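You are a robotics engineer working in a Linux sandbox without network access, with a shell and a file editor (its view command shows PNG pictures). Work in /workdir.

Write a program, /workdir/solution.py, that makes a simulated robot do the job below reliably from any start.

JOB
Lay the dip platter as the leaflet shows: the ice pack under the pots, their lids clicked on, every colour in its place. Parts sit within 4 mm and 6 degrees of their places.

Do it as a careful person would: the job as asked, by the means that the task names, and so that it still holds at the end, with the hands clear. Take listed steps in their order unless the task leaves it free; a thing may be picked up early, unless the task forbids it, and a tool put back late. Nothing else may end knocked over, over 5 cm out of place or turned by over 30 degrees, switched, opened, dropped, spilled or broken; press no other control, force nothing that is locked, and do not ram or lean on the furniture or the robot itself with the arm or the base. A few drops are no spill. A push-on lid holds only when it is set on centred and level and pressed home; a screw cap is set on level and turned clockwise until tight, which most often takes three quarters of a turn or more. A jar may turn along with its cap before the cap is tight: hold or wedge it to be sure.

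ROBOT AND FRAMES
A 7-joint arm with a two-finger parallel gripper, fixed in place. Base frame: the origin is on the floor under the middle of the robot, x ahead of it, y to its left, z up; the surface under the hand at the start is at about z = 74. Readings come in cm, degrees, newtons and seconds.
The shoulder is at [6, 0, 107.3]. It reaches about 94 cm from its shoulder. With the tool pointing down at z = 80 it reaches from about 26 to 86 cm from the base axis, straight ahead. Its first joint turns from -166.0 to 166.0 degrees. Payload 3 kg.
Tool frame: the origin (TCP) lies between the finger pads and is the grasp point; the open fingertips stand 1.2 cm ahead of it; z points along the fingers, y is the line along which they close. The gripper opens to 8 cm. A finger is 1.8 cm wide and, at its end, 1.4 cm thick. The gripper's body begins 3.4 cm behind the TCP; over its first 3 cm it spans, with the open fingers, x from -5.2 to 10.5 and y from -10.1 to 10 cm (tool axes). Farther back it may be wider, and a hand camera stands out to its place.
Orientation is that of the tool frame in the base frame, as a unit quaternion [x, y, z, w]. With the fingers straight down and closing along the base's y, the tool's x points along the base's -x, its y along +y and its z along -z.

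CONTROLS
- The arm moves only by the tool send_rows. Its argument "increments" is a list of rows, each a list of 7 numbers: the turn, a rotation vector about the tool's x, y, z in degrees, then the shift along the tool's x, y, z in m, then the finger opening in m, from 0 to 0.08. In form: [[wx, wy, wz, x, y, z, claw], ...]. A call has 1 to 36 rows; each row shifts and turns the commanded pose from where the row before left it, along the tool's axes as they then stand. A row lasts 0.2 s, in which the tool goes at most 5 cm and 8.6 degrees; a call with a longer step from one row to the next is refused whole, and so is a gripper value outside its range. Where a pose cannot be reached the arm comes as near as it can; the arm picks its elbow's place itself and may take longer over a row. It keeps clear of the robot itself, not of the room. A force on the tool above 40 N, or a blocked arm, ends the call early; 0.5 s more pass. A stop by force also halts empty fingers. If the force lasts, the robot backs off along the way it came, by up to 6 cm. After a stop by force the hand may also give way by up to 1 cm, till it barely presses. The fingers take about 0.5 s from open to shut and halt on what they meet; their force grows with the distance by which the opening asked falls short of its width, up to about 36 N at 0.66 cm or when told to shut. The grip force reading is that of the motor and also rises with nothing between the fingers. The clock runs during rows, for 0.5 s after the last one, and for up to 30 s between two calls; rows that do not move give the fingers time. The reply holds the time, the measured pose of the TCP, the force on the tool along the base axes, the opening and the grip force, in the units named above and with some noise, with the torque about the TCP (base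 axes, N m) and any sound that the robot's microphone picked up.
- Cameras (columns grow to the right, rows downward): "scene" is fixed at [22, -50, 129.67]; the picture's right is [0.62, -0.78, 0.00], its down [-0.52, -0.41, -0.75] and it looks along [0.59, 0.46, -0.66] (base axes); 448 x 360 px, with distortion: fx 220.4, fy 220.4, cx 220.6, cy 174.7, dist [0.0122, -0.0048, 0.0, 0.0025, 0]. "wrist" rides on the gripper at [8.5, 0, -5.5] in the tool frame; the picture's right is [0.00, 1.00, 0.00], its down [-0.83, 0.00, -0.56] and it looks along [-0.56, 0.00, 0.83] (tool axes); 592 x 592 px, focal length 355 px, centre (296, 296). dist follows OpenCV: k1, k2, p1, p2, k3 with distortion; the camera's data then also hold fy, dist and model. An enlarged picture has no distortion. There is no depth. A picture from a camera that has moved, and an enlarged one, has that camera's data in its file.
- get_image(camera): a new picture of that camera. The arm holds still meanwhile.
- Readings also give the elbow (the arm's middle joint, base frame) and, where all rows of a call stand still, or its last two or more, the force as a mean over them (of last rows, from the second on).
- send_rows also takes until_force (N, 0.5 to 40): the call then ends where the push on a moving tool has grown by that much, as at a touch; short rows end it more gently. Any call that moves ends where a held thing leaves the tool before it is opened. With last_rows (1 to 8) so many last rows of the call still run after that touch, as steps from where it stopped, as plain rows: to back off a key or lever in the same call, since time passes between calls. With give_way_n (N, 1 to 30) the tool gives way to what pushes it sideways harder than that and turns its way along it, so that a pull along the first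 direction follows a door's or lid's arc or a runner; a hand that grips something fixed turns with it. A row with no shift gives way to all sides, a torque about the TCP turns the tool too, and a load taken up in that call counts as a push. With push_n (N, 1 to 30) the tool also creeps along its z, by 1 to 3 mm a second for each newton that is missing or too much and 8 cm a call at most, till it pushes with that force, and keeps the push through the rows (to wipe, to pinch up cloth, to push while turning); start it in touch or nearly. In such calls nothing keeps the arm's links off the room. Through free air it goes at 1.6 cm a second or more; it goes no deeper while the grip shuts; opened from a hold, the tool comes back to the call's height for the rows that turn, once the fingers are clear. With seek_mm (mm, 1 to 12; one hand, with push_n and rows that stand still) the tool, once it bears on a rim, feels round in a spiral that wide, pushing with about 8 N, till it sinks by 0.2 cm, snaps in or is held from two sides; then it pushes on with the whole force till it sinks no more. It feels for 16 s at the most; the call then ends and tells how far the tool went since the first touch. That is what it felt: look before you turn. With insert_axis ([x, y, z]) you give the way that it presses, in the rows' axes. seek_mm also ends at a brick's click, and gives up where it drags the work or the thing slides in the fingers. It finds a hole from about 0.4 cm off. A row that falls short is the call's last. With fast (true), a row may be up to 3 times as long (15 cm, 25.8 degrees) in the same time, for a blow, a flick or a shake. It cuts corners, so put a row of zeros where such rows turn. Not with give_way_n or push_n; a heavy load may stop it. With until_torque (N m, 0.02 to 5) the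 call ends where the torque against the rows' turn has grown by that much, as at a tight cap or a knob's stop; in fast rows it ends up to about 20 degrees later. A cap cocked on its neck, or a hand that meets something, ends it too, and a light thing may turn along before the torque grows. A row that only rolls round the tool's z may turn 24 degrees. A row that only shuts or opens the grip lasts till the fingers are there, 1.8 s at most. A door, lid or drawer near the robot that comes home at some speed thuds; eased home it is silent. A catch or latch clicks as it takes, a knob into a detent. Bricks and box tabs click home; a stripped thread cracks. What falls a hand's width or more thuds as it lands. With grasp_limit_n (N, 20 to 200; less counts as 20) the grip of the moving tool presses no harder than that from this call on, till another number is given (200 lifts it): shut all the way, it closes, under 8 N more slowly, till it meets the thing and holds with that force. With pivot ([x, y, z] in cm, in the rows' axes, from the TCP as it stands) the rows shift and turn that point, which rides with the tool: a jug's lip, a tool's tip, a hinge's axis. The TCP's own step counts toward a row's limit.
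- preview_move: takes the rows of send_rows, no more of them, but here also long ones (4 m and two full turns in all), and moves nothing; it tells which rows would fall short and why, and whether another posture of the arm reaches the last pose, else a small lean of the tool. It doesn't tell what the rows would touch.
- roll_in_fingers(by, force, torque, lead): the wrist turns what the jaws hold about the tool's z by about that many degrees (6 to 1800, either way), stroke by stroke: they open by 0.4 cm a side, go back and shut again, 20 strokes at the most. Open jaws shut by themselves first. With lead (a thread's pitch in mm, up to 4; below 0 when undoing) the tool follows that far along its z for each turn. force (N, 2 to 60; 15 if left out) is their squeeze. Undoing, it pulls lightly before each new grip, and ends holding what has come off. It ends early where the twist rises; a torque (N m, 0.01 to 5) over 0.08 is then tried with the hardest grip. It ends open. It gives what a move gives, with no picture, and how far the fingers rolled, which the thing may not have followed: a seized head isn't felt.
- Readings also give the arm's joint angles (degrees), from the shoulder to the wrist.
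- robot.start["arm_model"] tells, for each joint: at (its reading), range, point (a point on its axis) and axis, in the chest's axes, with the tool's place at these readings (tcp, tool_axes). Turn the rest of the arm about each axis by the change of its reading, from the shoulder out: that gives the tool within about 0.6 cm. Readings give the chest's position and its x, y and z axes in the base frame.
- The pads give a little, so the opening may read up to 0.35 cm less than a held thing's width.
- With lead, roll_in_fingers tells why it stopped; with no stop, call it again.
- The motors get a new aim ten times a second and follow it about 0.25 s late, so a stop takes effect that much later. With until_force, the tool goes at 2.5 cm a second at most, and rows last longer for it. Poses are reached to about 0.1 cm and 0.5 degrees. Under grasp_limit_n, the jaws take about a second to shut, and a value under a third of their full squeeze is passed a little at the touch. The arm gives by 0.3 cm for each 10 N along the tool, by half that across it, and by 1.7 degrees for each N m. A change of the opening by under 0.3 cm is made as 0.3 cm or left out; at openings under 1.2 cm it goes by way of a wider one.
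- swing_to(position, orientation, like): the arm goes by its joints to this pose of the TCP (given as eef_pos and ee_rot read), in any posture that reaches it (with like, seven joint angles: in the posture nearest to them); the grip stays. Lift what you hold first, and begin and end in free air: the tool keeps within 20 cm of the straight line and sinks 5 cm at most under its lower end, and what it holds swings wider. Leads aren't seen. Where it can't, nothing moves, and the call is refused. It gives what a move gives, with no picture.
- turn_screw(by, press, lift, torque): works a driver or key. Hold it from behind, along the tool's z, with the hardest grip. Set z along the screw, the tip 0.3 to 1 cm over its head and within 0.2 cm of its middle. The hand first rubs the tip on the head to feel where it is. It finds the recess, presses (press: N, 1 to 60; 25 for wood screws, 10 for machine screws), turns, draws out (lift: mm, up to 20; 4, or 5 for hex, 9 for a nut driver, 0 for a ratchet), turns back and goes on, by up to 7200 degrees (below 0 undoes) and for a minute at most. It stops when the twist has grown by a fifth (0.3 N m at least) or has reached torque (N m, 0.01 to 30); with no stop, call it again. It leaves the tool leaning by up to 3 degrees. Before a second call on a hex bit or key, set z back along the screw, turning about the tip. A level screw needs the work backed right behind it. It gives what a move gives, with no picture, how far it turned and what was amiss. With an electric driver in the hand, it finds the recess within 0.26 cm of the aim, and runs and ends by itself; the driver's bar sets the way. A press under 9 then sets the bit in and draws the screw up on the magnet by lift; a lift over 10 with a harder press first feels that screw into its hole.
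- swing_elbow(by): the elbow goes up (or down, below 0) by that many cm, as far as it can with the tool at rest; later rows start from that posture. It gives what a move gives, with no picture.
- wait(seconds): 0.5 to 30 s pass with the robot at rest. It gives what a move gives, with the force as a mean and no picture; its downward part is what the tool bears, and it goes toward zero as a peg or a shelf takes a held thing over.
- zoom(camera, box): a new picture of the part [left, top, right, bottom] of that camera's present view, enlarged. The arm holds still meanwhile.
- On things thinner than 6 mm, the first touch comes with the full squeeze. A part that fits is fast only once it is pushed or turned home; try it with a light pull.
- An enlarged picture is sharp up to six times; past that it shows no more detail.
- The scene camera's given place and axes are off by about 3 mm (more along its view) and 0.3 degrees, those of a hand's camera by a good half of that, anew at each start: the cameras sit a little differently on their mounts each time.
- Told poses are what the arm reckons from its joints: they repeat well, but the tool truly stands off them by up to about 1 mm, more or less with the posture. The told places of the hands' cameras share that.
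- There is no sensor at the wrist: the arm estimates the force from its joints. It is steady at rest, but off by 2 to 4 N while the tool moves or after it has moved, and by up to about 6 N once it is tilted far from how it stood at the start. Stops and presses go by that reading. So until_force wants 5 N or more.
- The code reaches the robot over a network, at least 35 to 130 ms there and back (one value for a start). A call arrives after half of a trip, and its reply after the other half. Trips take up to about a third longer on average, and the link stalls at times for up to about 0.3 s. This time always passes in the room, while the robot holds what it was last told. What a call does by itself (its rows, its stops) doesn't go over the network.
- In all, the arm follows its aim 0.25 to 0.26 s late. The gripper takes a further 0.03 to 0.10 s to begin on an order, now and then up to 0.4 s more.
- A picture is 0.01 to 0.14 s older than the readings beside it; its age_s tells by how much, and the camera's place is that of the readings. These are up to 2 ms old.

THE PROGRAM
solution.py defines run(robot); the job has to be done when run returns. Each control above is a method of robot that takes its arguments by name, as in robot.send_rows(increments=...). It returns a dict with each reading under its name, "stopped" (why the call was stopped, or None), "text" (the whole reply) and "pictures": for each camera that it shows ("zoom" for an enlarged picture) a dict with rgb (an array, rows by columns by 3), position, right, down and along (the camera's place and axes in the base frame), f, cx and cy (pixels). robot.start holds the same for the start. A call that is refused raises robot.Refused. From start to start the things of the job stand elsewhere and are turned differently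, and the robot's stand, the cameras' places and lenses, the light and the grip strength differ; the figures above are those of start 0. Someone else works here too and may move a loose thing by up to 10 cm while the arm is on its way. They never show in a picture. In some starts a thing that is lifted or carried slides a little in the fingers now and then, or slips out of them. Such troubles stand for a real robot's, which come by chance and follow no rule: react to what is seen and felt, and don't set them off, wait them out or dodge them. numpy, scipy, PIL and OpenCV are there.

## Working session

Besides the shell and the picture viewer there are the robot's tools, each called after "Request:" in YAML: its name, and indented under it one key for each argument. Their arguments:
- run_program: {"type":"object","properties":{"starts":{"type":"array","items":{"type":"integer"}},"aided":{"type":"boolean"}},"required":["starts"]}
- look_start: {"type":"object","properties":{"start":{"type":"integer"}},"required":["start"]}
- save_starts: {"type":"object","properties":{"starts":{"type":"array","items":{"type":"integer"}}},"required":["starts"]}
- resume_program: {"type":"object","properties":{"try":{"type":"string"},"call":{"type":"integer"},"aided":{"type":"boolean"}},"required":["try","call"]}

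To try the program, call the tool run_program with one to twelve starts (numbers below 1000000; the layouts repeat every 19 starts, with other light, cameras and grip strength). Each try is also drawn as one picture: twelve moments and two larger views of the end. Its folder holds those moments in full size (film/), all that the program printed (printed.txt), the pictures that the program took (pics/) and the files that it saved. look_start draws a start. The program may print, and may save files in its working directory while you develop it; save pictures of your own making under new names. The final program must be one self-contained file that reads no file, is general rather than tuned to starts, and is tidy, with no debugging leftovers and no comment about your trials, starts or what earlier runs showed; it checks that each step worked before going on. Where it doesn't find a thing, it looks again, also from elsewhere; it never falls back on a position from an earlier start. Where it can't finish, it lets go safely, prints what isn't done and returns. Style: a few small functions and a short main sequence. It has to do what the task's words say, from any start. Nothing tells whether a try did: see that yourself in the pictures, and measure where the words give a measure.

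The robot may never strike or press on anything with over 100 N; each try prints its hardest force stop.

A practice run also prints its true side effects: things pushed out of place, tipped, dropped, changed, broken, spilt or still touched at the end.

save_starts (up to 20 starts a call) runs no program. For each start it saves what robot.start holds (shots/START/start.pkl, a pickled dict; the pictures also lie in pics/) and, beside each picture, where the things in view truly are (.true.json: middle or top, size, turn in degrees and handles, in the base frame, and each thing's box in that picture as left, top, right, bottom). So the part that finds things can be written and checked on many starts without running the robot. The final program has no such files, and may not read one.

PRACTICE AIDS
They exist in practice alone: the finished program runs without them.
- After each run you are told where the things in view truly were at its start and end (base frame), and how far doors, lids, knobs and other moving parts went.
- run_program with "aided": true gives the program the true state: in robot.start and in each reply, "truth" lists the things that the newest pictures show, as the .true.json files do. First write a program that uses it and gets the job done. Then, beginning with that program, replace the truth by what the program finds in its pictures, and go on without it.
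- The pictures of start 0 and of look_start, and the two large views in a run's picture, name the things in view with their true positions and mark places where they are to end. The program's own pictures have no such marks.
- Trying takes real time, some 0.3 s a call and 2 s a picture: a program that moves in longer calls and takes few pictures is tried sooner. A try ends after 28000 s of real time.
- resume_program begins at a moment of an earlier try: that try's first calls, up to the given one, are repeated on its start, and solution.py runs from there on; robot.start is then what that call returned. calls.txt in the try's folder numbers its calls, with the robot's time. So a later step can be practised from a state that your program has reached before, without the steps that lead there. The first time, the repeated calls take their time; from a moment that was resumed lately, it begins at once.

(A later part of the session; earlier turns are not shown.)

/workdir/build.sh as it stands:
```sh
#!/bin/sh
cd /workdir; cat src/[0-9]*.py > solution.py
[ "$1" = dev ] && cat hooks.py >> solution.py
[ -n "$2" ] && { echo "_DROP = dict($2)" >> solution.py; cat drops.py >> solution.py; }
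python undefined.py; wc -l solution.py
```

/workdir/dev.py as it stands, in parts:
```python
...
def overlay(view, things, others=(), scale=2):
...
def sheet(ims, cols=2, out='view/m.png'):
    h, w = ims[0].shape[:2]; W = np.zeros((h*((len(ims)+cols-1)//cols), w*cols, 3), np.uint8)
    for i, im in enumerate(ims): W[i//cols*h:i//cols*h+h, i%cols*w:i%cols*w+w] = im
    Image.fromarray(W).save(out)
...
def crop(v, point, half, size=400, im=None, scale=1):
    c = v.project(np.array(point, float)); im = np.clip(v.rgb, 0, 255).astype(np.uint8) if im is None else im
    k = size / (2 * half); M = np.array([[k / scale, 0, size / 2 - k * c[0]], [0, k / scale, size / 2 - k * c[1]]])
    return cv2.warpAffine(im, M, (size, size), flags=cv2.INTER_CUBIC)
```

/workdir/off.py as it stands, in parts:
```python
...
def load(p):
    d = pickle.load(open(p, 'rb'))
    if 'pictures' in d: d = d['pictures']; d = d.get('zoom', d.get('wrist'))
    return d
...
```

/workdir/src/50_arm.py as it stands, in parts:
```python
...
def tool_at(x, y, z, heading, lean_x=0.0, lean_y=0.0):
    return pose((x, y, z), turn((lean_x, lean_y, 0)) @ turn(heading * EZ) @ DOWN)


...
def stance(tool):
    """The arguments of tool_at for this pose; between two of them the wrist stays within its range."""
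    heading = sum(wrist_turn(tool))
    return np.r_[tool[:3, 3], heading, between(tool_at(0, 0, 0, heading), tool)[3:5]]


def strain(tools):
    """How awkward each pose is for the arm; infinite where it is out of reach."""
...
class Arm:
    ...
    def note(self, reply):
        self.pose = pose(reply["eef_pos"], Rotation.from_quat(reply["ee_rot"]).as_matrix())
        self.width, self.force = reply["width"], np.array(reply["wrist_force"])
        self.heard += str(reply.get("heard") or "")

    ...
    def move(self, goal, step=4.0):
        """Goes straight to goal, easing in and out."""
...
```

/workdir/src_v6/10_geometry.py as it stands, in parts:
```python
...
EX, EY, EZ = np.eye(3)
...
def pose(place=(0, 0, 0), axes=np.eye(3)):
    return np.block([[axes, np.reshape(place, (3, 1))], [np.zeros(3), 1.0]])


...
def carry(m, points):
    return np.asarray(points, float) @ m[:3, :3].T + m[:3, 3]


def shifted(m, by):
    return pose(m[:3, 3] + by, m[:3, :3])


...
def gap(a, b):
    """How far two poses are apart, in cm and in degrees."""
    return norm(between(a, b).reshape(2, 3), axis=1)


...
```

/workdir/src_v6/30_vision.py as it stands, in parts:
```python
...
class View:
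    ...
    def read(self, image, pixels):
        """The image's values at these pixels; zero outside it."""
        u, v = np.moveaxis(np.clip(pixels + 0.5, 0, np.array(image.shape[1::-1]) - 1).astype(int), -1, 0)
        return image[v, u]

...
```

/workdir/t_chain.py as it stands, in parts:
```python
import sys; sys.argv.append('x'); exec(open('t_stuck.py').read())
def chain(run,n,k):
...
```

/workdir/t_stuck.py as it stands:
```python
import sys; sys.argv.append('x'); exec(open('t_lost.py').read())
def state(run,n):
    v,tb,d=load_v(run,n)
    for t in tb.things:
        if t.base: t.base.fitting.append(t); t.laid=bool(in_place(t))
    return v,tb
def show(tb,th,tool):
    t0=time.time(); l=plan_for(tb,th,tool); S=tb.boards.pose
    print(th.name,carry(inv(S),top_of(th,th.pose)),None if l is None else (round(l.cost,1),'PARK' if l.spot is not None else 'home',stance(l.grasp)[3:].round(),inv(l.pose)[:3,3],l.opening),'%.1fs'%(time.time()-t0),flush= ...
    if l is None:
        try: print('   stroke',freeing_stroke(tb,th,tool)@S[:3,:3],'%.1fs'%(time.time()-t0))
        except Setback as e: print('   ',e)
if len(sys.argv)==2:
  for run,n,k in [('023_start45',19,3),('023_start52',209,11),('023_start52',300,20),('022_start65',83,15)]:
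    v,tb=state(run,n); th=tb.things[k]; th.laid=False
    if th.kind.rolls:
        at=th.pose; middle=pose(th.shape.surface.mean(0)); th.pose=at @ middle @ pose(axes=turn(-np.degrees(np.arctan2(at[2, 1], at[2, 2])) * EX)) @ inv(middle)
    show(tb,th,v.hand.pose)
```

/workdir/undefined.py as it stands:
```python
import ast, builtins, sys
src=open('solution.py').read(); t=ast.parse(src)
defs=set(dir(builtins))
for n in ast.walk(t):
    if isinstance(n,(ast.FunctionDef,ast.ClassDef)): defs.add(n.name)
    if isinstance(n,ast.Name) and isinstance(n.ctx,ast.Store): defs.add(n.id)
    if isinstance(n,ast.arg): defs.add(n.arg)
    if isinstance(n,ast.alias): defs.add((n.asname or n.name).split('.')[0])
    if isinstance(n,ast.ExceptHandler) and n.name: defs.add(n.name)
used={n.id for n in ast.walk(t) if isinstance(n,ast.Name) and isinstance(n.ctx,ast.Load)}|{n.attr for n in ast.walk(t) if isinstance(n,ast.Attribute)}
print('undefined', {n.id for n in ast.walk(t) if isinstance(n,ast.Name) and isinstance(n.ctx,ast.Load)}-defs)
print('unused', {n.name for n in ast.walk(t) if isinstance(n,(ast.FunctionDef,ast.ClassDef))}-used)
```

```bash
cd /workdir && sleep 45; cat a.txt | cut -c1-130; head -20 t_far.py; for f in shots/29/pics/000_scene.true.json; do python - <<'E'
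import json
for t in json.load(open('/workdir/shots/29/pics/000_scene.true.json'))['things']: print(t['name'],t['centre'],t['tilt'])
E
done
```

```text
0
   38s
1
   38s
2
   40s
3
   38s
4
   37s
5
   36s
6
  red pot          [ 12.57 -35.53   0.55]  w 4.8 pick h -4 l 20 c 9.8 put h 45 l 38 c 7.3
   41s
7
   44s
8
  red pot          [ 12.39 -35.06   0.63]  w 4.8 pick h 12 l 41 c 16.7 put h 135 l 53 c 15.2
  spoon            [  7.97 -42.07   0.8 ]  w 2.4 pick h 45 l 15 c 3.9 put h 45 l 15 c 1.1
   33s
9
   41s
exec(open('t_base.py').read())
def table_of(n):
    f=f'/tmp/tb{n}.pkl'; tb=Table(); L,V,S=views(n)
    if os.path.exists(f):
        for t,p in zip(tb.things,pickle.load(open(f,'rb'))): t.pose=p
    else:
        tb.boards.pose=S; vs=[V[k] for k in ('high1','left','plat','right','front')]
        for t in tb.things[1:]:
            if not tb.search(t,vs): print('MISSING',t.name)
        pickle.dump([t.pose for t in tb.things],open(f,'wb'))
    global look_from
    look_from=lambda *a: V['leaf']
    read_leaflet(None,tb)
    return tb,S
if __name__=='__main__' and len(sys.argv)==1:
  for n in (25,27,29):
    tb,S=table_of(n); pot=[p for p in tb.parts['pots'] if 'red' in p.name][0]; sp=sorted(tb.parts['spoons'],key=lambda t:(inv(S)@t.pose)[0,3])
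    print(n-19,(inv(S)@pot.pose)[:3,3],(inv(S)@pot.pose)[:3,2])
    grasps,widths,_=grasps_of(pot); tools=(pot.pose@np.array(pot.kind.twins)[:,None]@grasps)
    print('  reachable',np.isfinite(strain(tools.reshape(-1,4,4))).sum())Traceback (most recent call last):
  File "<stdin>", line 2, in <module>
FileNotFoundError: [Errno 2] No such file or directory: '/workdir/shots/29/pics/000_scene.true.json'
```

```bash
cd /workdir && export OMP_NUM_THREADS=1; ls runs | awk -F'_start' '{l=$2%19; if(l==6||l==8||l==10) print $0, l}'; for r in runs/*_start{25,27,29,44,46,48,65,67}; do [ -f $r/log.txt ] && { echo $r; grep -E "plan red pot|CHECK red pot" $r/log.txt | cut -c1-120 | head -8; }; done 2>/dev/null | tail -50; mv src src_new; cp -r src_v6 src; python t_plan.py 25 27 29; rm -r src; mv src_new src
```

```text
007_start25 6
007_start27 8
015_start29 10
017_start46 8
017_start48 10
018_start48 10
019_start48 10
020_start46 8
020_start48 10
021_start44 6
021_start48 10
022_start65 8
022_start67 10
 36 c200 t320 plan red pot PARK pick [193.  -4. -47.] put [ 15. -12.  43.] open 5.8
 40 c222 t350 plan red pot PARK pick [193.  -4. -47.] put [ 15. -12.  43.] open 5.8
 44 c246 t381 plan red pot PARK pick [193.  -4. -47.] put [ 15. -12.  43.] open 5.8
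runs/020_start46
 17 c85 t159 plan red pot NONE
 21 c109 t192 plan red pot NONE
 25 c134 t228 plan red pot PARK pick [184. -14. -49.] put [ 15. -12.  43.] open 5.8
 26 c138 t235 plan red pot PARK pick [183. -12. -48.] put [ 15. -12.  43.] open 5.8
 29 c160 t269 CHECK red pot off 35.81 0.9
 29 c160 t269 plan red pot  pick [15. -1.  1.] put [-15.   0.  -0.] open 5.8
 30 c164 t276 plan red pot  pick [15.  0. -0.] put [-15.   0.  -0.] open 5.8
 33 c184 t305 CHECK red pot off 0.05 0.0
runs/017_start48
 20 c99 t179 plan red pot NONE
 24 c123 t216 plan red pot NONE
 28 c148 t254 plan red pot NONE
 28 c148 t254 plan red pot NONE
 28 c148 t254 plan red pot NONE
 28 c148 t254 plan red pot NONE
 28 c148 t254 plan red pot PARK pick [207.   9. -39.] put [ 15. -12.  43.] open 5.8
 32 c173 t294 plan red pot PARK pick [207.   9. -39.] put [-0.  0. 45.] open 5.8
runs/018_start48
runs/019_start48
runs/020_start48
runs/021_start48
 17 c85 t162 plan red pot NONE
 21 c109 t200 plan red pot NONE
 25 c134 t238 plan red pot PARK pick [193.  -5. -51.] put [ 30. -26.  46.] open 5.8
 26 c138 t246 plan red pot PARK pick [193.  -4. -52.] put [ 30. -26.  46.] open 5.8
 29 c157 t285 plan red pot NONE
 29 c157 t285 plan red pot NONE
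 29 c157 t285 plan red pot NONE
 29 c157 t285 plan red pot NONE
runs/022_start65
 27 c158 t276 plan red pot NONE
 31 c180 t309 plan red pot NONE
 35 c205 t347 plan red pot PARK pick [186. -11. -48.] put [ 15. -12.  43.] open 5.8
 36 c209 t355 plan red pot PARK pick [187. -11. -51.] put [ 15. -12.  43.] open 5.8
 43 c249 t419 plan red pot  pick [40. -0. -0.] put [-15.   0.  -0.] open 5.8
 44 c253 t432 plan red pot  pick [40.  0. -0.] put [-15.   0.  -0.] open 5.8
 47 c273 t462 CHECK red pot off 0.16 0.0
runs/022_start67
 16 c86 t164 plan red pot NONE
 20 c110 t202 plan red pot NONE
 24 c132 t236 plan red pot NONE
 24 c132 t236 plan red pot NONE
 24 c132 t236 plan red pot NONE
 24 c132 t236 plan red pot NONE
 24 c132 t236 plan red pot PARK pick [ 26.   9. -39.] put [ 30.  23. -39.] open 5.8
 28 c157 t275 plan red pot PARK pick [ 26.   9. -39.] put [  0.   0. -45.] open 5.8
6
  red pot          [ 12.57 -35.53   0.55]  w 4.8 pick h -4 l 20 c 9.8 put h 45 l 38 c 7.3
   45s
8
  red pot          [ 12.39 -35.06   0.63]  w 4.8 pick h 12 l 41 c 16.7 put h 135 l 53 c 15.2
  spoon            [  7.97 -42.07   0.8 ]  w 2.4 pick h 45 l 15 c 3.9 put h 45 l 15 c 1.1
   38s
10
  red pot          [ 12.   -36.21   0.77] PARK w 4.8 pick h 197 l 58 c 26.9 put h 25 l 53 c 14.1
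  spoon            [  8.02 -41.9    0.8 ]  w 2.4 pick h 45 l 23 c 5.9 put h 45 l 23 c 2.6
   42s
```

```bash
cd /workdir && ./build.sh dev "spoon=0.5,divider=0.6,bundle=0.5,limit=5000"
```

```text
undefined set()
unused {'__getattr__', '__init__'}
1711 solution.py
```

Request:
run_program:
  starts: [63,84,86,58]
  aided: true

```text
start 63: the program ran to its end; ended at 992 s after 476 calls; force stops 0; side effects: none; picture: runs/030_start63/film.png
truly, at the start (base frame, cm): bamboo platter middle [68.1, 0.5, 76.4], turned -90.0 degrees; ice pack middle [66.7, 31.0, 75.7], turned -90.0 degrees; pot holder middle [75.5, 31.0, 77.2], turned -90.0 degrees; blue dip pot middle [75.9, -20.0, 77.4], turned -90.0 degrees; green dip pot middle [75.9, -27.5, 77.4], turned -90.0 degrees; red dip pot middle [81.4, -35.0, 77.1], turned 166.0 degrees; dip spoon middle [76.1, -41.5, 80.4], turned -90.0 degrees; dip spoon middle [68.6, -41.5, 80.4], turned -90.0 degrees; white divider middle [60.5, 37.5, 76.2], turned -90.0 degrees; white divider middle [60.5, 24.5, 76.2], turned -90.0 degrees; white divider middle [56.5, 37.5, 76.2], turned -90.0 degrees; white divider middle [56.5, 24.5, 76.2], turned -90.0 degrees; carrot bundle middle [58.7, -30.0, 76.5], turned -90.0 degrees; cucumber bundle middle [56.3, -41.6, 76.5], turned 111.0 degrees; red pepper bundle middle [58.7, -24.5, 76.5], turned -90.0 degrees; white radish bundle middle [58.7, -19.0, 76.5], turned -90.0 degrees
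truly, at the end (base frame, cm): bamboo platter middle [68.1, 0.5, 76.4], turned -90.0 degrees; ice pack middle [73.3, 0.4, 75.7], turned -90.0 degrees; pot holder middle [73.1, 0.5, 79.4], turned -90.0 degrees; blue dip pot middle [73.0, 0.5, 79.2], turned 8.0 degrees; green dip pot middle [73.1, 9.2, 79.2], turned -86.0 degrees; red dip pot middle [86.1, -35.6, 76.4], turned -95.0 degrees; dip spoon middle [76.1, -41.5, 80.4], turned -90.0 degrees; dip spoon middle [68.6, -41.5, 80.4], turned -90.0 degrees; white divider middle [60.5, 24.5, 76.2], turned -90.0 degrees; white divider middle [56.5, 24.5, 76.2], turned -90.0 degrees; carrot bundle middle [58.7, -30.0, 76.6], turned -90.0 degrees; cucumber bundle middle [56.3, -41.6, 76.5], turned 111.0 degrees; red pepper bundle middle [58.7, -24.5, 76.6], turned -90.0 degrees; white radish bundle middle [58.7, -19.0, 76.6], turned -90.0 degrees; baby corn bundle middle [45.3, -33.4, 75.7], turned -112.0 degrees; clear pot lid middle [67.6, -20.0, 75.5], turned -90.0 degrees
red pot: it slipped out of the fingers
red pot: the fingers cannot get at it
red pot: the fingers cannot get at it
red pot: the fingers cannot get at it
red pot: the fingers cannot get at it
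red pot: the fingers cannot get at it
red pot: the fingers cannot get at it
red pot: the fingers cannot get at it
red pot: the fingers cannot get at it
red pot: the fingers cannot get at it
FAILED too many recoveries
Not finished: too many recoveries. Not laid: red pot, lid, lid, lid, spoon, spoon, divider, divider, divider, divider, carrot bundle, cucumber bundle, pepper bundle, radish bundle, corn bundle.
pics 101 calls 476 real 1166

start 84: the program ran to its end; ended at 1188 s after 636 calls; force stops 0; side effects: none; picture: runs/030_start84/film.png
truly, at the start (base frame, cm): bamboo platter middle [47.8, 55.6, 76.4], turned -45.0 degrees; ice pack middle [25.2, 76.2, 75.7], turned -45.0 degrees; pot holder middle [31.5, 82.4, 77.2], turned -45.0 degrees; blue dip pot middle [69.2, 47.4, 77.4], turned -39.0 degrees; green dip pot middle [73.1, 41.3, 77.4], turned -45.0 degrees; red dip pot middle [81.8, 40.3, 77.1], turned -38.0 degrees; dip spoon middle [83.2, 31.5, 80.4], turned -45.0 degrees; dip spoon middle [77.9, 26.2, 80.4], turned -45.0 degrees; white divider middle [16.3, 76.4, 76.2], turned -45.0 degrees; white divider middle [25.5, 67.2, 76.2], turned -45.0 degrees; white divider middle [13.4, 73.5, 76.2], turned -45.0 degrees; white divider middle [22.6, 64.3, 76.2], turned -45.0 degrees; carrot bundle middle [62.7, 27.4, 76.5], turned -45.0 degrees; cucumber bundle middle [66.4, 19.9, 76.5], turned 43.0 degrees; red pepper bundle middle [58.8, 31.3, 76.5], turned -45.0 degrees; white radish bundle middle [54.9, 35.1, 76.5], turned -45.0 degrees
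truly, at the end (base frame, cm): bamboo platter middle [47.8, 55.5, 76.4], turned -45.0 degrees; pot holder middle [51.5, 59.1, 79.4], turned -45.0 degrees; blue dip pot middle [51.6, 59.1, 79.2], turned -6.0 degrees; green dip pot middle [45.3, 65.3, 79.2], turned -5.0 degrees; red dip pot middle [57.8, 53.0, 79.2], turned 97.0 degrees; dip spoon middle [54.6, 56.0, 82.2], turned -45.0 degrees; dip spoon middle [48.4, 62.1, 82.2], turned -45.0 degrees; white divider middle [38.8, 57.8, 76.2], turned -135.0 degrees; white divider middle [27.5, 51.4, 74.2], turned 137.0 degrees; white divider middle [46.5, 50.4, 76.2], turned -135.0 degrees; white divider middle [50.1, 46.7, 76.2], turned -135.0 degrees; carrot bundle middle [62.7, 27.4, 76.5], turned -45.0 degrees; cucumber bundle middle [66.4, 19.9, 76.5], turned 43.0 degrees; red pepper bundle middle [58.8, 31.3, 76.5], turned -45.0 degrees; white radish bundle middle [54.9, 35.1, 76.5], turned -45.0 degrees; baby corn bundle middle [62.3, 12.6, 75.7], turned 54.0 degrees
divider: dropped on purpose
divider: dropped on purpose
divider: no grasp was free, so it was drawn aside
divider: no grasp was free, so it was drawn aside
divider: the arm fell short
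FAILED the divider could not be put down
Not finished: the divider could not be put down. Not laid: divider, carrot bundle, cucumber bundle, pepper bundle, radish bundle, corn bundle.
pics 105 calls 636 real 1440

start 86: the program ran to its end; ended at 3330 s after 1716 calls; force stops 1, the hardest at 40 N; side effects: none; picture: runs/030_start86/film.png
truly, at the start (base frame, cm): bamboo platter middle [51.3, 52.0, 76.4], turned -45.0 degrees; ice pack middle [28.8, 72.6, 75.7], turned -45.0 degrees; pot holder middle [35.0, 78.8, 77.2], turned -45.0 degrees; blue dip pot middle [71.3, 43.1, 77.4], turned -45.0 degrees; green dip pot middle [76.7, 37.8, 77.4], turned -45.0 degrees; red dip pot middle [86.1, 35.5, 77.2], turned -136.0 degrees; dip spoon middle [86.7, 28.0, 80.4], turned -45.0 degrees; dip spoon middle [81.4, 22.7, 80.4], turned -45.0 degrees; white divider middle [19.8, 72.8, 76.2], turned -45.0 degrees; white divider middle [29.0, 63.6, 76.2], turned -45.0 degrees; white divider middle [17.0, 70.0, 76.2], turned -45.0 degrees; white divider middle [26.2, 60.8, 76.2], turned -45.0 degrees; carrot bundle middle [67.0, 20.8, 76.5], turned -143.0 degrees; cucumber bundle middle [57.7, 17.0, 75.7], turned -148.0 degrees; red pepper bundle middle [62.4, 27.7, 76.5], turned -45.0 degrees; white radish bundle middle [58.5, 31.6, 76.5], turned -45.0 degrees
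truly, at the end (base frame, cm): bamboo platter middle [51.4, 52.1, 76.4], turned -45.0 degrees; pot holder middle [55.0, 55.7, 79.4], turned -45.0 degrees; blue dip pot middle [55.1, 55.8, 79.2], turned -33.0 degrees; green dip pot middle [48.8, 61.8, 79.2], turned 11.0 degrees; red dip pot middle [61.0, 49.5, 79.2], turned -91.0 degrees; dip spoon middle [58.0, 52.6, 82.2], turned -45.0 degrees; dip spoon middle [51.9, 58.8, 82.2], turned -46.0 degrees; white divider middle [42.5, 54.4, 76.2], turned -135.0 degrees; white divider middle [46.3, 50.7, 76.2], turned -135.0 degrees; white divider middle [50.1, 47.0, 76.2], turned -135.0 degrees; carrot bundle middle [40.8, 56.0, 76.6], turned -45.0 degrees; cucumber bundle middle [44.5, 52.5, 76.5], turned -45.0 degrees; red pepper bundle middle [48.2, 48.8, 76.6], turned -45.0 degrees; white radish bundle middle [51.9, 45.0, 76.6], turned -45.0 degrees; clear pot lid middle [55.1, 55.8, 81.7], turned -45.0 degrees; clear pot lid middle [61.0, 49.5, 81.7], turned 52.0 degrees
green pot: the fingers met something
spoon: dropped on purpose
red pot: it is not where it was put
cucumber bundle: dropped on purpose
divider: dropped on purpose
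divider: no grasp is free
divider: no grasp is free
divider: it is not where it was put
divider: dropped on purpose
divider: the arm fell short
divider: no grasp is free
divider: no grasp was free, so it was drawn aside
divider: no grasp was free, so it was drawn aside
divider: the fingers did not close on it
divider: the fingers cannot get at it
FAILED the divider is lost
carrot bundle: dropped on purpose
The platter is laid.
pics 328 calls 1716 real 3532

start 58: the program ran to its end; ended at 2253 s after 1230 calls; force stops 0; side effects: none; picture: runs/030_start58/film.png
truly, at the start (base frame, cm): bamboo platter middle [68.1, 5.5, 76.4], turned -90.0 degrees; ice pack middle [66.7, 36.0, 75.7], turned -90.0 degrees; pot holder middle [75.5, 36.0, 77.2], turned -90.0 degrees; blue dip pot middle [75.8, -13.0, 77.4], turned -176.0 degrees; green dip pot middle [75.8, -20.6, 77.4], turned -91.0 degrees; red dip pot middle [75.9, -30.0, 77.4], turned -90.0 degrees; dip spoon middle [76.1, -36.5, 80.4], turned -90.0 degrees; dip spoon middle [68.6, -36.5, 80.4], turned -90.0 degrees; white divider middle [60.5, 42.5, 76.2], turned -90.0 degrees; white divider middle [60.5, 29.5, 76.2], turned -90.0 degrees; white divider middle [56.5, 42.5, 76.2], turned -90.0 degrees; white divider middle [56.5, 29.5, 76.2], turned -90.0 degrees; carrot bundle middle [57.5, -37.1, 76.5], turned 22.0 degrees; cucumber bundle middle [39.8, -28.3, 75.7], turned -15.0 degrees; red pepper bundle middle [60.7, -24.9, 76.5], turned 2.0 degrees; white radish bundle middle [58.7, -14.0, 76.5], turned -90.0 degrees
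truly, at the end (base frame, cm): bamboo platter middle [68.1, 5.5, 76.4], turned -90.0 degrees; pot holder middle [73.2, 5.5, 79.4], turned -90.0 degrees; blue dip pot middle [73.1, 5.5, 79.2], turned -59.0 degrees; green dip pot middle [73.2, 14.4, 79.2], turned -91.0 degrees; red dip pot middle [73.3, -3.3, 79.2], turned -78.0 degrees; dip spoon middle [73.2, 1.1, 82.2], turned -90.0 degrees; dip spoon middle [73.1, 10.0, 82.2], turned -90.0 degrees; white divider middle [61.9, 13.2, 76.0], turned 178.0 degrees; white divider middle [63.5, 8.1, 76.2], turned -180.0 degrees; white divider middle [51.9, 19.6, 74.6], turned -164.0 degrees; white divider middle [63.5, 2.9, 76.2], turned -180.0 degrees; carrot bundle middle [63.5, 16.2, 76.5], turned -92.0 degrees; cucumber bundle middle [63.6, 10.1, 76.6], turned 90.0 degrees; red pepper bundle middle [63.5, 5.7, 76.6], turned 91.0 degrees; white radish bundle middle [63.5, 0.2, 76.6], turned -89.0 degrees; baby corn bundle middle [63.6, -5.0, 76.6], turned -90.0 degrees
red pot: it slipped out of the fingers
divider: dropped on purpose
divider: dropped on purpose
FAILED the divider is lost
pepper bundle: dropped on purpose
cucumber bundle: dropped on purpose
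carrot bundle: dropped on purpose
The platter is laid.
pics 229 calls 1230 real 2474
```

```bash
cd /workdir && cat > lg.sh <<'E'
#!/bin/sh
# lg.sh RUN FROM TO [name] : log lines between two pictures, without the confirms of other things
awk -v a=$2 -v b=$3 -v n="$4" '$1+0>=a && $1+0<=b && !($4=="confirm" && (n=="" || index($0,n)==0)) && $4!="survey" && $4!="exact" {print}' runs/$1*/log.txt | cut -c1-${W:-165} | uniq
E
chmod +x lg.sh; grep -nE "red pot" runs/030_start63/log.txt | grep -vE "NONE" | cut -c1-150| head -12; ./lg.sh 030_start63 23 27 "red pot"
```

```text
8:  9 c35 t56 search red pot True [0.66, 0.7, 0.7] [ 12.46 -35.57   0.67] ERR [-0.21 -0.09 -0.15] yaw -1.0 tilt 18/17
50: 19 c97 t184 plan red pot  pick [ -0.   0. -20.] put [ 45.  26. -27.] open 5.8
64: 23 c121 t224 plan red pot  pick [ -0.   0. -20.] put [ 60.  32. -19.] open 5.8
78: 27 c146 t264 plan red pot  pick [ -0.   0. -20.] put [ 45.  26. -27.] open 5.8
79: 28 c150 t272 confirm red pot True [0.85, 0.85] [ 12.77 -35.44   0.62] ERR [ 0.03  0.05 -0.19] yaw -76.0 tilt 16/17 
80: 28 c150 t272 plan red pot  pick [  0.  -0. -21.] put [ 45.  26. -27.] open 5.8
86: 35 c186 t326 search red pot True [0.68, 0.73, 0.69, 0.59, 0.51, 0.32, 0.77, 0.68] [ 15.34 -35.92   2.4 ] ERR [-0.21 -0.1  -0.16] yaw -0.3 tilt 90/
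87: 37 c194 t354 confirm red pot True [0.72, 0.72, 0.65] [ 15.22 -35.83   2.4 ] ERR [-0.33  0.01 -0.16] yaw 0.1 tilt 90/90 
112: 43 c221 t404 search red pot True [0.52, 0.71, 0.7, 0.72, 0.51, 0.54, 0.75, 0.71] [ 15.34 -35.86   2.4 ] ERR [-0.24 -0.07 -0.15] yaw -1.2 tilt 90/
113: 45 c229 t433 confirm red pot True [0.7, 0.71, 0.62] [ 15.23 -35.84   2.4 ] ERR [-0.34 -0.01 -0.15] yaw -0.2 tilt 90/90 
139: 51 c256 t483 search red pot True [0.71, 0.75, 0.77, 0.69, 0.52, 0.42, 0.76, 0.67] [ 15.34 -35.96   2.4 ] ERR [-0.22 -0.07 -0.19] yaw 0.7 tilt 90/
140: 53 c264 t512 confirm red pot True [0.72, 0.72, 0.62] [ 15.29 -35.84   2.4 ] ERR [-0.27  0.01 -0.19] yaw -0.1 tilt 90/90 
 23 c121 t224   base True q 0.95 vis 0.55 [5.01 0.05 4.06] ERR [-0.16  0.04 -0.14] yaw -0.2 tilt 0/0
 23 c121 t224 CHECK blue pot off 0.10 0.0
 23 c121 t224 plan red pot  pick [ -0.   0. -20.] put [ 60.  32. -19.] open 5.8
 23 c121 t224 plan green pot  pick [55.  0. -0.] put [60. -0.  0.] open 5.8
 24 c125 t232 plan green pot  pick [55.  0.  0.] put [60. -0.  0.] open 5.8
 24 c129 t241   lower (3.0, 0.4) left 0.06 F [-0.1 -0.1  1.4]
 26 c138 t252   inhand [0.38, 0.81, 0.5, 0.53, 0.8, 0.81]  w 4.72 ERR [-0.1   0.03 -0.16] yaw -4.5 tilt 1/0
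 26 c138 t252   base True q 0.95 vis 0.25 [4.99 0.04 4.06] ERR [-0.18  0.03 -0.14] yaw -0.2 tilt 0/0
 26 c142 t259   lower (np.float32(2.6500158),) left 0.09 F [-1.  -0.8  3.8]
 26 c142 t259   go_in 0.09001583099365007 dz 0.00
 27 c146 t264   base True q 0.94 vis 0.19 [4.99 0.05 4.05] ERR [-0.18  0.04 -0.15] yaw -0.2 tilt 0/0
 27 c146 t264 CHECK green pot off 0.11 0.0
 27 c146 t264 plan red pot  pick [ -0.   0. -20.] put [ 45.  26. -27.] open 5.8
```

```bash
cd /workdir && grep -E "DROP|FAILED|search divider|!! (pick|hover|put|move)|CHECK divider|STROKE|passed its|left the tool|blocked" runs/030_start84/log.txt | uniq | cut -c1-170; ./lg.sh 030_start84 100 105 divider | grep -v "confirm divider" | tail -22
```

```text
  9 c35 t57 search divider True [0.89, 0.88, 0.71, 0.61, 0.88, 0.89, 0.88] [-11.6   24.03   0.8 ] ERR [ 0.15  0.07 -0.07] yaw 0.0 tilt 0/0
  9 c35 t57 search divider True [0.0, 0.88, 0.71, 0.61, 0.88, 0.88, 0.87] [-11.57  36.98   0.8 ] ERR [ 0.17  0.01 -0.07] yaw -0.0 tilt 0/0
  9 c35 t57 search divider True [0.0, 0.0, 0.71, 0.62, 0.73, 0.68, 0.7] [-7.6  24.02  0.8 ] ERR [ 0.04  0.05 -0.06] yaw 0.1 tilt 0/0
  9 c35 t57 search divider True [0.0, 0.0, 0.0, 0.61, 0.61, 0.6, 0.6] [-7.57 36.98  0.8 ] ERR [ 0.07  0.01 -0.07] yaw 0.0 tilt 0/0
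 57 c370 t615 CHECK divider off 0.05 0.2
 59 c385 t642 DROP divider [-4.77 -1.43  9.12]
 59 c385 t642   !! put_down dropped on purpose
 65 c412 t679 search divider True [0.73, 0.21, 0.17, 0.14, 0.16, 0.71, 0.25, 0.25] [-6.95  0.31  1.74] ERR [ 0.02  0.09 -0.1 ] yaw -0.8 tilt 13/13
 72 c448 t760 CHECK divider off 0.12 0.2
 74 c461 t781 DROP divider [-6.27 13.27  7.88]
 74 c461 t781   !! put_down dropped on purpose
 80 c488 t817 search divider True [0.19, 0.7, 0.54, 0.62, 0.72, 0.25, 0.69, 0.75] [-9.71 16.31  0.17] ERR [ 0.12  0.04 -0.01] yaw -0.3 tilt 54/126
 87 c523 t902 CHECK divider off 0.06 0.2
 87 c523 t902 STROKE divider [-2.48  2.47  0.  ]
 93 c559 t988 search divider True [0.25, 0.09, 0.71, 0.75, 0.69, 0.31, 0.49, 0.81] [-9.62 14.11  0.2 ] ERR [0.1  0.07 0.01] yaw 0.4 tilt 90/90
 95 c567 t1023 STROKE divider [-3.5   0.01  0.  ]
101 c600 t1109 search divider True [0.18, 0.15, 0.22, 0.2, 0.02, 0.81, 0.47, 0.81] [-13.    16.79   0.2 ] ERR [ 0.16  0.08 -0.02] yaw -0.0 tilt 90/90
105 c624 t1163   !! put_down the arm fell short
105 c626 t1166   !! put_down the arm fell short
105 c626 t1166   !! put_aside the arm fell short
105 c628 t1169   !! put_down the arm fell short
105 c628 t1169   !! put_aside the arm fell short
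105 c630 t1172   !! put_down the arm fell short
105 c630 t1172   !! put_aside the arm fell short
105 c630 t1172 FAILED the divider could not be put down
105 c632 t1174   !! put_down the arm fell short
105 c632 t1174   !! put_aside the arm fell short
101 c600 t1109 search divider True [0.18, 0.15, 0.22, 0.2, 0.02, 0.81, 0.47, 0.81] [-13.    16.79   0.2 ] ERR [ 0.16  0.08 -0.02] yaw -0.0 tilt 90/90
103 c608 t1124 plan divider PARK pick [224.  31. -32.] put [ 15.  12. -43.] open 4.8
104 c613 t1142 plan divider PARK pick [225.  27. -26.] put [ 15.  14. -51.] open 4.8
104 c617 t1149   lower (3.0, 0.4) left 0.12 F [-0.3 -0.3  1.1]
105 c624 t1163   !! put_down the arm fell short
105 c624 t1163 recover
105 c624 t1163 put_aside
105 c626 t1166   !! put_down the arm fell short
105 c626 t1166   !! put_aside the arm fell short
105 c626 t1166 put_aside
105 c628 t1169   !! put_down the arm fell short
105 c628 t1169   !! put_aside the arm fell short
105 c628 t1169 put_aside
105 c630 t1172   !! put_down the arm fell short
105 c630 t1172   !! put_aside the arm fell short
105 c630 t1172   !! recover the divider could not be put down
105 c630 t1172 FAILED the divider could not be put down
105 c630 t1172 put_aside
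105 c632 t1174   !! put_down the arm fell short
105 c632 t1174   !! put_aside the arm fell short
105 c634 t1184     send_rows stopped in row 9: the force on the tool changed by None F [0.4, 0.9, 0.2] w 2.71 [-18.76  13.17   3.97]
105 c634 t1184   lower (np.float64(14.552105312912303),) left 3.97 F [0.4 0.9 0.2]
```

```bash
cd /workdir && cat src/00_head.py src/10_geometry.py src/20_models.py src/25_things.py src/30_vision.py src/40_world.py src/50_arm.py > solution.py && cat >> solution.py <<'E'

class R2:
    def __init__(s, r): s.r, s.start = r, r.start
    def send_rows(s, **k): s.last = s.r.send_rows(**k); return s.last

def run(robot):
    import pickle, time
    rr = R2(robot); arm = Arm(rr); R = np.random.default_rng(int(abs(arm.pose[1, 3]) * 100)); out = []; t0 = time.time()
    home = tool_at(52, 0, 105, 45); arm.move(home); like = rr.last['joint angles'] if 'joint angles' in rr.last else None
    print([k for k in rr.last if k != 'text'])
    key = [k for k in rr.last if 'joint' in k and 'allow' not in k][0]; like = rr.last[key]
    while time.time() - t0 < 500:
        x, y = R.uniform((38, -36), (62, 36)); lean = R.uniform(35, 54); way = R.uniform(0, 2 * np.pi)
        g = tool_at(x, y, 88, R.uniform(-180, 180), lean * np.cos(way), lean * np.sin(way))
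        if not np.isfinite(strain(shifted(g, -10 * EZ)[None])[0]) or np.hypot(x, y) < 46: continue
        mode = len(out) // 15 % 2
        a, b = stance(arm.aim), stance(g); ok = 'ok'
        way = [tool_at(*a[:2], 92, *a[3:]), *([tool_at(*a[:2], 92, a[3]), tool_at(*b[:2], 92, b[3])] if mode else []), tool_at(*b[:2], 92, *b[3:]), g]
        for k, w in enumerate(way):
            try: arm.move(w)
            except Setback as e: ok = '%d %s' % (k, e); break
        out.append((mode, a, b, ok, rr.last[key], rr.last['text']))
        if ok != 'ok':
            try:
                arm.note(robot.swing_to(position=home[:3, 3].tolist(), orientation=Rotation.from_matrix(home[:3, :3]).as_quat().tolist(), like=like)); arm.aim = arm.pose
            except robot.Refused as e: print('refused', str(e)[:200]); break
    pickle.dump(out, open('prev.pkl', 'wb')); print([(m, sum(o[0] == m for o in out), sum(o[0] == m and o[3] != 'ok' for o in out)) for m in (0, 1)])
E
```

```text
(no output)
```

Request:
run_program:
  starts: [63,58]

```text
start 63: the program ran to its end; ended at 818 s after 316 calls; force stops 0; side effects: none; picture: runs/031_start63/film.png
truly, at the start (base frame, cm): bamboo platter middle [68.1, 0.5, 76.4], turned -90.0 degrees; ice pack middle [66.7, 31.0, 75.7], turned -90.0 degrees; pot holder middle [75.5, 31.0, 77.2], turned -90.0 degrees; blue dip pot middle [75.9, -20.0, 77.4], turned -90.0 degrees; green dip pot middle [75.9, -27.5, 77.4], turned -90.0 degrees; red dip pot middle [81.4, -35.0, 77.1], turned 166.0 degrees; dip spoon middle [76.1, -41.5, 80.4], turned -90.0 degrees; dip spoon middle [68.6, -41.5, 80.4], turned -90.0 degrees; white divider middle [60.5, 37.5, 76.2], turned -90.0 degrees; white divider middle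 [60.5, 24.5, 76.2], turned -90.0 degrees; white divider middle [56.5, 37.5, 76.2], turned -90.0 degrees; white divider middle [56.5, 24.5, 76.2], turned -90.0 degrees; carrot bundle middle [58.7, -30.0, 76.5], turned -90.0 degrees; cucumber bundle middle [56.3, -41.6, 76.5], turned 111.0 degrees; red pepper bundle middle [58.7, -24.5, 76.5], turned -90.0 degrees; white radish bundle middle [58.7, -19.0, 76.5], turned -90.0 degrees
truly, at the end (base frame, cm): bamboo platter middle [68.1, 0.5, 76.4], turned -90.0 degrees; ice pack middle [66.7, 31.0, 75.7], turned -90.0 degrees; pot holder middle [75.5, 31.0, 77.2], turned -90.0 degrees; blue dip pot middle [75.9, -20.0, 77.4], turned -90.0 degrees; red dip pot middle [81.4, -35.0, 77.1], turned 166.0 degrees; dip spoon middle [76.1, -41.5, 80.4], turned -90.0 degrees; dip spoon middle [68.6, -41.5, 80.4], turned -90.0 degrees; white divider middle [60.5, 37.5, 76.2], turned -90.0 degrees; white divider middle [60.5, 24.5, 76.2], turned -90.0 degrees; white divider middle [56.5, 37.5, 76.2], turned -90.0 degrees; white divider middle [56.5, 24.5, 76.2], turned -90.0 degrees; carrot bundle middle [58.7, -30.0, 76.5], turned -90.0 degrees; cucumber bundle middle [56.3, -41.6, 76.5], turned 111.0 degrees; red pepper bundle middle [58.7, -24.5, 76.5], turned -90.0 degrees; white radish bundle middle [58.7, -19.0, 76.5], turned -90.0 degrees; baby corn bundle middle [45.3, -33.4, 75.7], turned -112.0 degrees
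['stopped', 'clock', 'eef_pos', 'ee_rot', 'wrist_force', 'moment', 'width', 'finger_force', 'joint angles', 'elbow', "joints allow a turn about the tool's z of", 'chest position', 'chest axes', 'pictures']
[(0, 45, 2), (1, 34, 1)]

start 58: the program ran to its end; ended at 866 s after 338 calls; force stops 0; side effects: none; picture: runs/031_start58/film.png
truly, at the start (base frame, cm): bamboo platter middle [68.1, 5.5, 76.4], turned -90.0 degrees; ice pack middle [66.7, 36.0, 75.7], turned -90.0 degrees; pot holder middle [75.5, 36.0, 77.2], turned -90.0 degrees; blue dip pot middle [75.8, -13.0, 77.4], turned -176.0 degrees; green dip pot middle [75.8, -20.6, 77.4], turned -91.0 degrees; red dip pot middle [75.9, -30.0, 77.4], turned -90.0 degrees; dip spoon middle [76.1, -36.5, 80.4], turned -90.0 degrees; dip spoon middle [68.6, -36.5, 80.4], turned -90.0 degrees; white divider middle [60.5, 42.5, 76.2], turned -90.0 degrees; white divider middle [60.5, 29.5, 76.2], turned -90.0 degrees; white divider middle [56.5, 42.5, 76.2], turned -90.0 degrees; white divider middle [56.5, 29.5, 76.2], turned -90.0 degrees; carrot bundle middle [57.5, -37.1, 76.5], turned 22.0 degrees; cucumber bundle middle [39.8, -28.3, 75.7], turned -15.0 degrees; red pepper bundle middle [60.7, -24.9, 76.5], turned 2.0 degrees; white radish bundle middle [58.7, -14.0, 76.5], turned -90.0 degrees
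truly, at the end (base frame, cm): bamboo platter middle [68.1, 5.5, 76.4], turned -90.0 degrees; ice pack middle [66.7, 36.0, 75.7], turned -90.0 degrees; pot holder middle [75.5, 36.0, 77.2], turned -90.0 degrees; blue dip pot middle [75.8, -13.0, 77.4], turned -176.0 degrees; green dip pot middle [75.8, -20.6, 77.4], turned -91.0 degrees; red dip pot middle [75.9, -30.0, 77.4], turned -90.0 degrees; dip spoon middle [76.1, -36.5, 80.4], turned -90.0 degrees; dip spoon middle [68.6, -36.5, 80.4], turned -90.0 degrees; carrot bundle middle [57.5, -37.1, 76.5], turned 22.0 degrees; cucumber bundle middle [39.8, -28.3, 75.7], turned -15.0 degrees; red pepper bundle middle [60.7, -24.9, 76.5], turned 2.0 degrees; white radish bundle middle [58.7, -14.0, 76.5], turned -90.0 degrees; baby corn bundle middle [48.2, -23.7, 75.7], turned -145.0 degrees; clear pot lid middle [67.6, -15.0, 75.5], turned -90.0 degrees; clear pot lid middle [67.6, -22.5, 75.5], turned -90.0 degrees; clear pot lid middle [67.6, -30.0, 75.5], turned -90.0 degrees
['stopped', 'clock', 'eef_pos', 'ee_rot', 'wrist_force', 'moment', 'width', 'finger_force', 'joint angles', 'elbow', "joints allow a turn about the tool's z of", 'chest position', 'chest axes', 'pictures']
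[(0, 45, 0), (1, 38, 1)]
```

```bash
cd /workdir && python - <<'E'
import pickle,glob,numpy as np
np.set_printoptions(precision=0,suppress=True,linewidth=170)
for f in glob.glob('runs/031_*/prev.pkl'):
    D=pickle.load(open(f,'rb'))
    for i,(m,a,b,ok,q,t) in enumerate(D):
        if ok!='ok': print(m,a,b,ok,'\n   before',np.array(D[i-1][4]),'after',np.array(q),t.split('\n')[-1][:230])
    Q=np.array([d[4] for d in D]); print(Q.min(0),Q.max(0))
E
```

```text
1 [ 44.  16.  88. -25. -48. -23.] [ 44.  31.  88. -14. -42. -11.] 4 the arm fell short 
   before [ 88.  14. -47. 144. -51.  57. 106.] after [164. -70. -93. 115. -80. 122. 109.] chest axes: [[1.0, 0.0, 0.0], [0.0, 1.0, 0.0], [0.0, 0.0, 1.0]]
[ -22.  -83. -143.   56. -144.  -33. -205.] [164.  83.   6. 150. 148. 122. 120.]
1 [ 41. -30.  88.  16.  34.  29.] [ 54. -27.  88. 141.   4. -49.] 3 the arm fell short 
   before [-164.  -60.  109.  106.   43.  106.  -93.] after [-164.  -14.  135.  134.   48.   27. -209.] chest axes: [[1.0, 0.0, 0.0], [0.0, 1.0, 0.0], [0.0, 0.0, 1.0]]
0 [  59.  -34.   88. -109.   36.  -39.] [ 59.  21.  88. 133. -24. -34.] 1 the arm fell short 
   before [-21.  37. -28. 106.  78.  73.  16.] after [  51.   30.  -18.  114.  124.  -33. -208.] chest axes: [[1.0, 0.0, 0.0], [0.0, 1.0, 0.0], [0.0, 0.0, 1.0]]
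0 [ 57.  27.  88.  50.  21. -34.] [ 56. -11.  88.  -5.  -2. -49.] 1 the arm fell short 
   before [-10.  30.  45. 140.  34. -28. -63.] after [-46.  14.  44. 158.   2. -33. -18.] chest axes: [[1.0, -0.0001, 0.0], [0.0001, 1.0, 0.0], [0.0, 0.0, 1.0]]
[-164.  -62. -140.   72. -106.  -33. -209.] [131.  81. 135. 158. 158. 122.  85.]
```

```bash
cd /workdir && ./lg.sh 030_start63 28 29 "red pot" | head; grep -E "DROP|FAILED|search (divider|red)|!! (pick|hover|put|move)|CHECK (divider|red)|STROKE|passed its|left the tool|blocked" runs/030_start58/log.txt | uniq | cut -c1-170 | head -40; for r in runs/*_start{25,44,63}; do grep -hE "plan red pot|left the tool|CHECK red" $r/log.txt | tail -3 | cut -c1-140; done
```

```text
 28 c150 t272 confirm red pot True [0.85, 0.85] [ 12.77 -35.44   0.62] ERR [ 0.03  0.05 -0.19] yaw -76.0 tilt 16/17 
 28 c150 t272 plan red pot  pick [  0.  -0. -21.] put [ 45.  26. -27.] open 5.8
 28 c154 t279   lower (3.0, 0.4) left 0.01 F [ 0.  -1.1  1.5]
 29 c159 t284     send_rows stopped in row 3: the held thing left the tool; th None F [-0.3, -1.3, 0.0] w 2.65 [ 13.8  -35.44  13.2 ]
 29 c159 t284   !! put_down it slipped out of the fingers
 29 c159 t284 recover
  9 c35 t56 search red pot True [0.71, 0.73, 0.73] [  7.8  -35.58   0.8 ] ERR [-0.01 -0.04 -0.13] yaw 78.1 tilt 0/0
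  9 c35 t56 search divider True [0.86, 0.86, 0.71, 0.69, 0.88, 0.85, 0.86] [-11.53  36.99   0.8 ] ERR [-0.04  0.   -0.13] yaw -0.1 tilt 0/0
  9 c35 t56 search divider True [0.85, 0.0, 0.71, 0.69, 0.85, 0.84, 0.84] [-11.53  24.     0.8 ] ERR [-0.02  0.01 -0.12] yaw 0.1 tilt 0/0
  9 c35 t56 search divider True [0.0, 0.0, 0.71, 0.69, 0.71, 0.71, 0.7] [-7.54 23.97  0.8 ] ERR [-0.03 -0.01 -0.12] yaw 0.1 tilt 0/0
  9 c35 t56 search divider True [0.0, 0.0, 0.0, 0.69, 0.69, 0.69, 0.69] [-7.51 36.97  0.8 ] ERR [-0.02 -0.01 -0.13] yaw 0.1 tilt 0/0
 21 c102 t196     send_rows stopped in row 4: the held thing left the tool; th None F [0.9, 0.3, -1.6] w 0.0 [  7.79 -35.38   7.68]
 21 c102 t196   !! pick_up it slipped out of the fingers
 27 c129 t237 search red pot True [0.38, 0.7, 0.64, 0.5, 0.64, 0.47, 0.73, 0.73] [  7.6  -35.45   0.8 ] ERR [-0.03 -0.01 -0.09] yaw 3.0 tilt 0/0
 33 c162 t313 CHECK red pot off 0.10 0.0
 63 c399 t690 DROP divider [-7.38  9.24  8.31]
 63 c399 t690   !! put_down dropped on purpose
 69 c426 t728 search divider True [0.73, 0.73, 0.73, 0.4, 0.27, 0.4, 0.74, 0.5] [-15.83  12.67   0.48] ERR [-0.03  0.05  0.03] yaw -1.6 tilt 82/79
 76 c461 t811 CHECK divider off 0.10 0.4
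 81 c490 t857 CHECK divider off 0.09 0.3
 83 c505 t884 DROP divider [-4.74  8.14  9.37]
 83 c505 t884   !! put_down dropped on purpose
 89 c532 t922 search divider False [0.03, 0.04, 0.05, 0.07, 0.1, 0.29, 0.07, 0.06] [-4.72  8.15  9.38] (true far [61.7 14.6 77.2])
 95 c557 t979 search divider False [0.04, 0.06, 0.03, 0.38, 0.32, 0.09, 0.06, 0.31] [-4.74  8.12  9.38] (true far [61.7 14.6 77.2])
101 c582 t1043 search divider True [0.18, 0.19, 0.41, 0.2, 0.13, 0.11, 0.43, 0.36] [-42.56 -12.73   4.45] (true far [51.9 19.6 74.6])
109 c615 t1116 search divider True [0.48, 0.45, 0.47, 0.5, 0.58, 0.48, 0.52, 0.58] [-52.48 -22.9    1.25] (true far [51.9 19.6 74.6])
117 c648 t1188 search divider True [0.3, 0.26, 0.39, 0.36, 0.12, 0.41, 0.35, 0.41] [-7.74 23.64  0.8 ] (true far [51.9 19.6 74.6])
125 c683 t1268 search divider False [0.08, 0.09, 0.15, 0.25, 0.22, 0.05, 0.04, 0.17] [-7.75 23.64  0.79] (true far [51.9 19.6 74.6])
131 c708 t1327 search divider False [0.08, 0.1, 0.05, 0.37, 0.44, 0.35, 0.1, 0.4] [-7.75 23.61  0.8 ] (true far [51.9 19.6 74.6])
137 c733 t1391 search divider True [0.08, 0.19, 0.15, 0.16, 0.13, 0.14, 0.55, 0.41] [-25.25  49.98   4.52] (true far [51.9 19.6 74.6])
145 c766 t1467 search divider True [0.3, 0.45, 0.32, 0.27, 0.42, 0.54, 0.36, 0.62] [-33.52  66.76   0.75] (true far [51.9 19.6 74.6])
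153 c800 t1548 search divider True [0.48, 0.41, 0.31, 0.2, 0.4, 0.14, 0.27, 0.48] [-50.44  70.62   0.95] (true far [51.9 19.6 74.6])
155 c810 t1599 FAILED the divider is lost
165 c873 t1702 DROP pepper bundle [-4.77 -0.91  7.65]
165 c873 t1702   !! put_down dropped on purpose
201 c1085 t2006 DROP cucumber bundle [-12.74  -7.89   7.19]
201 c1085 t2006   !! put_down dropped on purpose
215 c1158 t2136 DROP carrot bundle [-5.15  5.88  7.66]
215 c1158 t2136   !! put_down dropped on purpose
 36 c185 t314 plan red pot  pick [  6.   4. -20.] put [ 60.  32. -19.] open 5.8
 37 c189 t321 plan red pot  pick [  6.   4. -21.] put [ 60.  32. -19.] open 5.8
 40 c209 t349 CHECK red pot off 0.17 0.0
101 c474 t979 plan red pot NONE
101 c474 t979 plan red pot NONE
101 c474 t979 plan red pot NONEgrep: runs/007_start25/log.txt: No such file or directory
grep: runs/031_start63/log.txt: No such file or directory
```

```bash
cd /workdir && export OMP_NUM_THREADS=1; cat > t_v.py <<'E'
import sys; sys.argv.append('x'); exec(open('t_stuck.py').read())
# t_v.py run x y z half pics... : crops round a station point, with the believed dividers/spoons drawn in
run=sys.argv[1]; x,y,z,half=map(float,sys.argv[2:6]); ims=[]
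for n in map(int,sys.argv[6:-2]):
    v,tb=state(run,n); p=carry(tb.boards.pose,(x,y,z)); im=overlay(v,[t for t in tb.loose if gap(t.pose,pose(p))[0]<12 and not t.laid]) if os.environ.get('O') else None
    ims.append(crop(v,p,half*v.focal/norm(p-v.camera[:3,3]),360,im,2 if im is not None else 1)); cv2.putText(ims[-1],str(n),(5,20),0,0.6,(255,0,0),2)
sheet(ims,min(4,len(ims)))
E
python t_v.py 030_start58 -6 9 2 9 84 85 86 87 88 92 93 165
```

```text
(no output)
```

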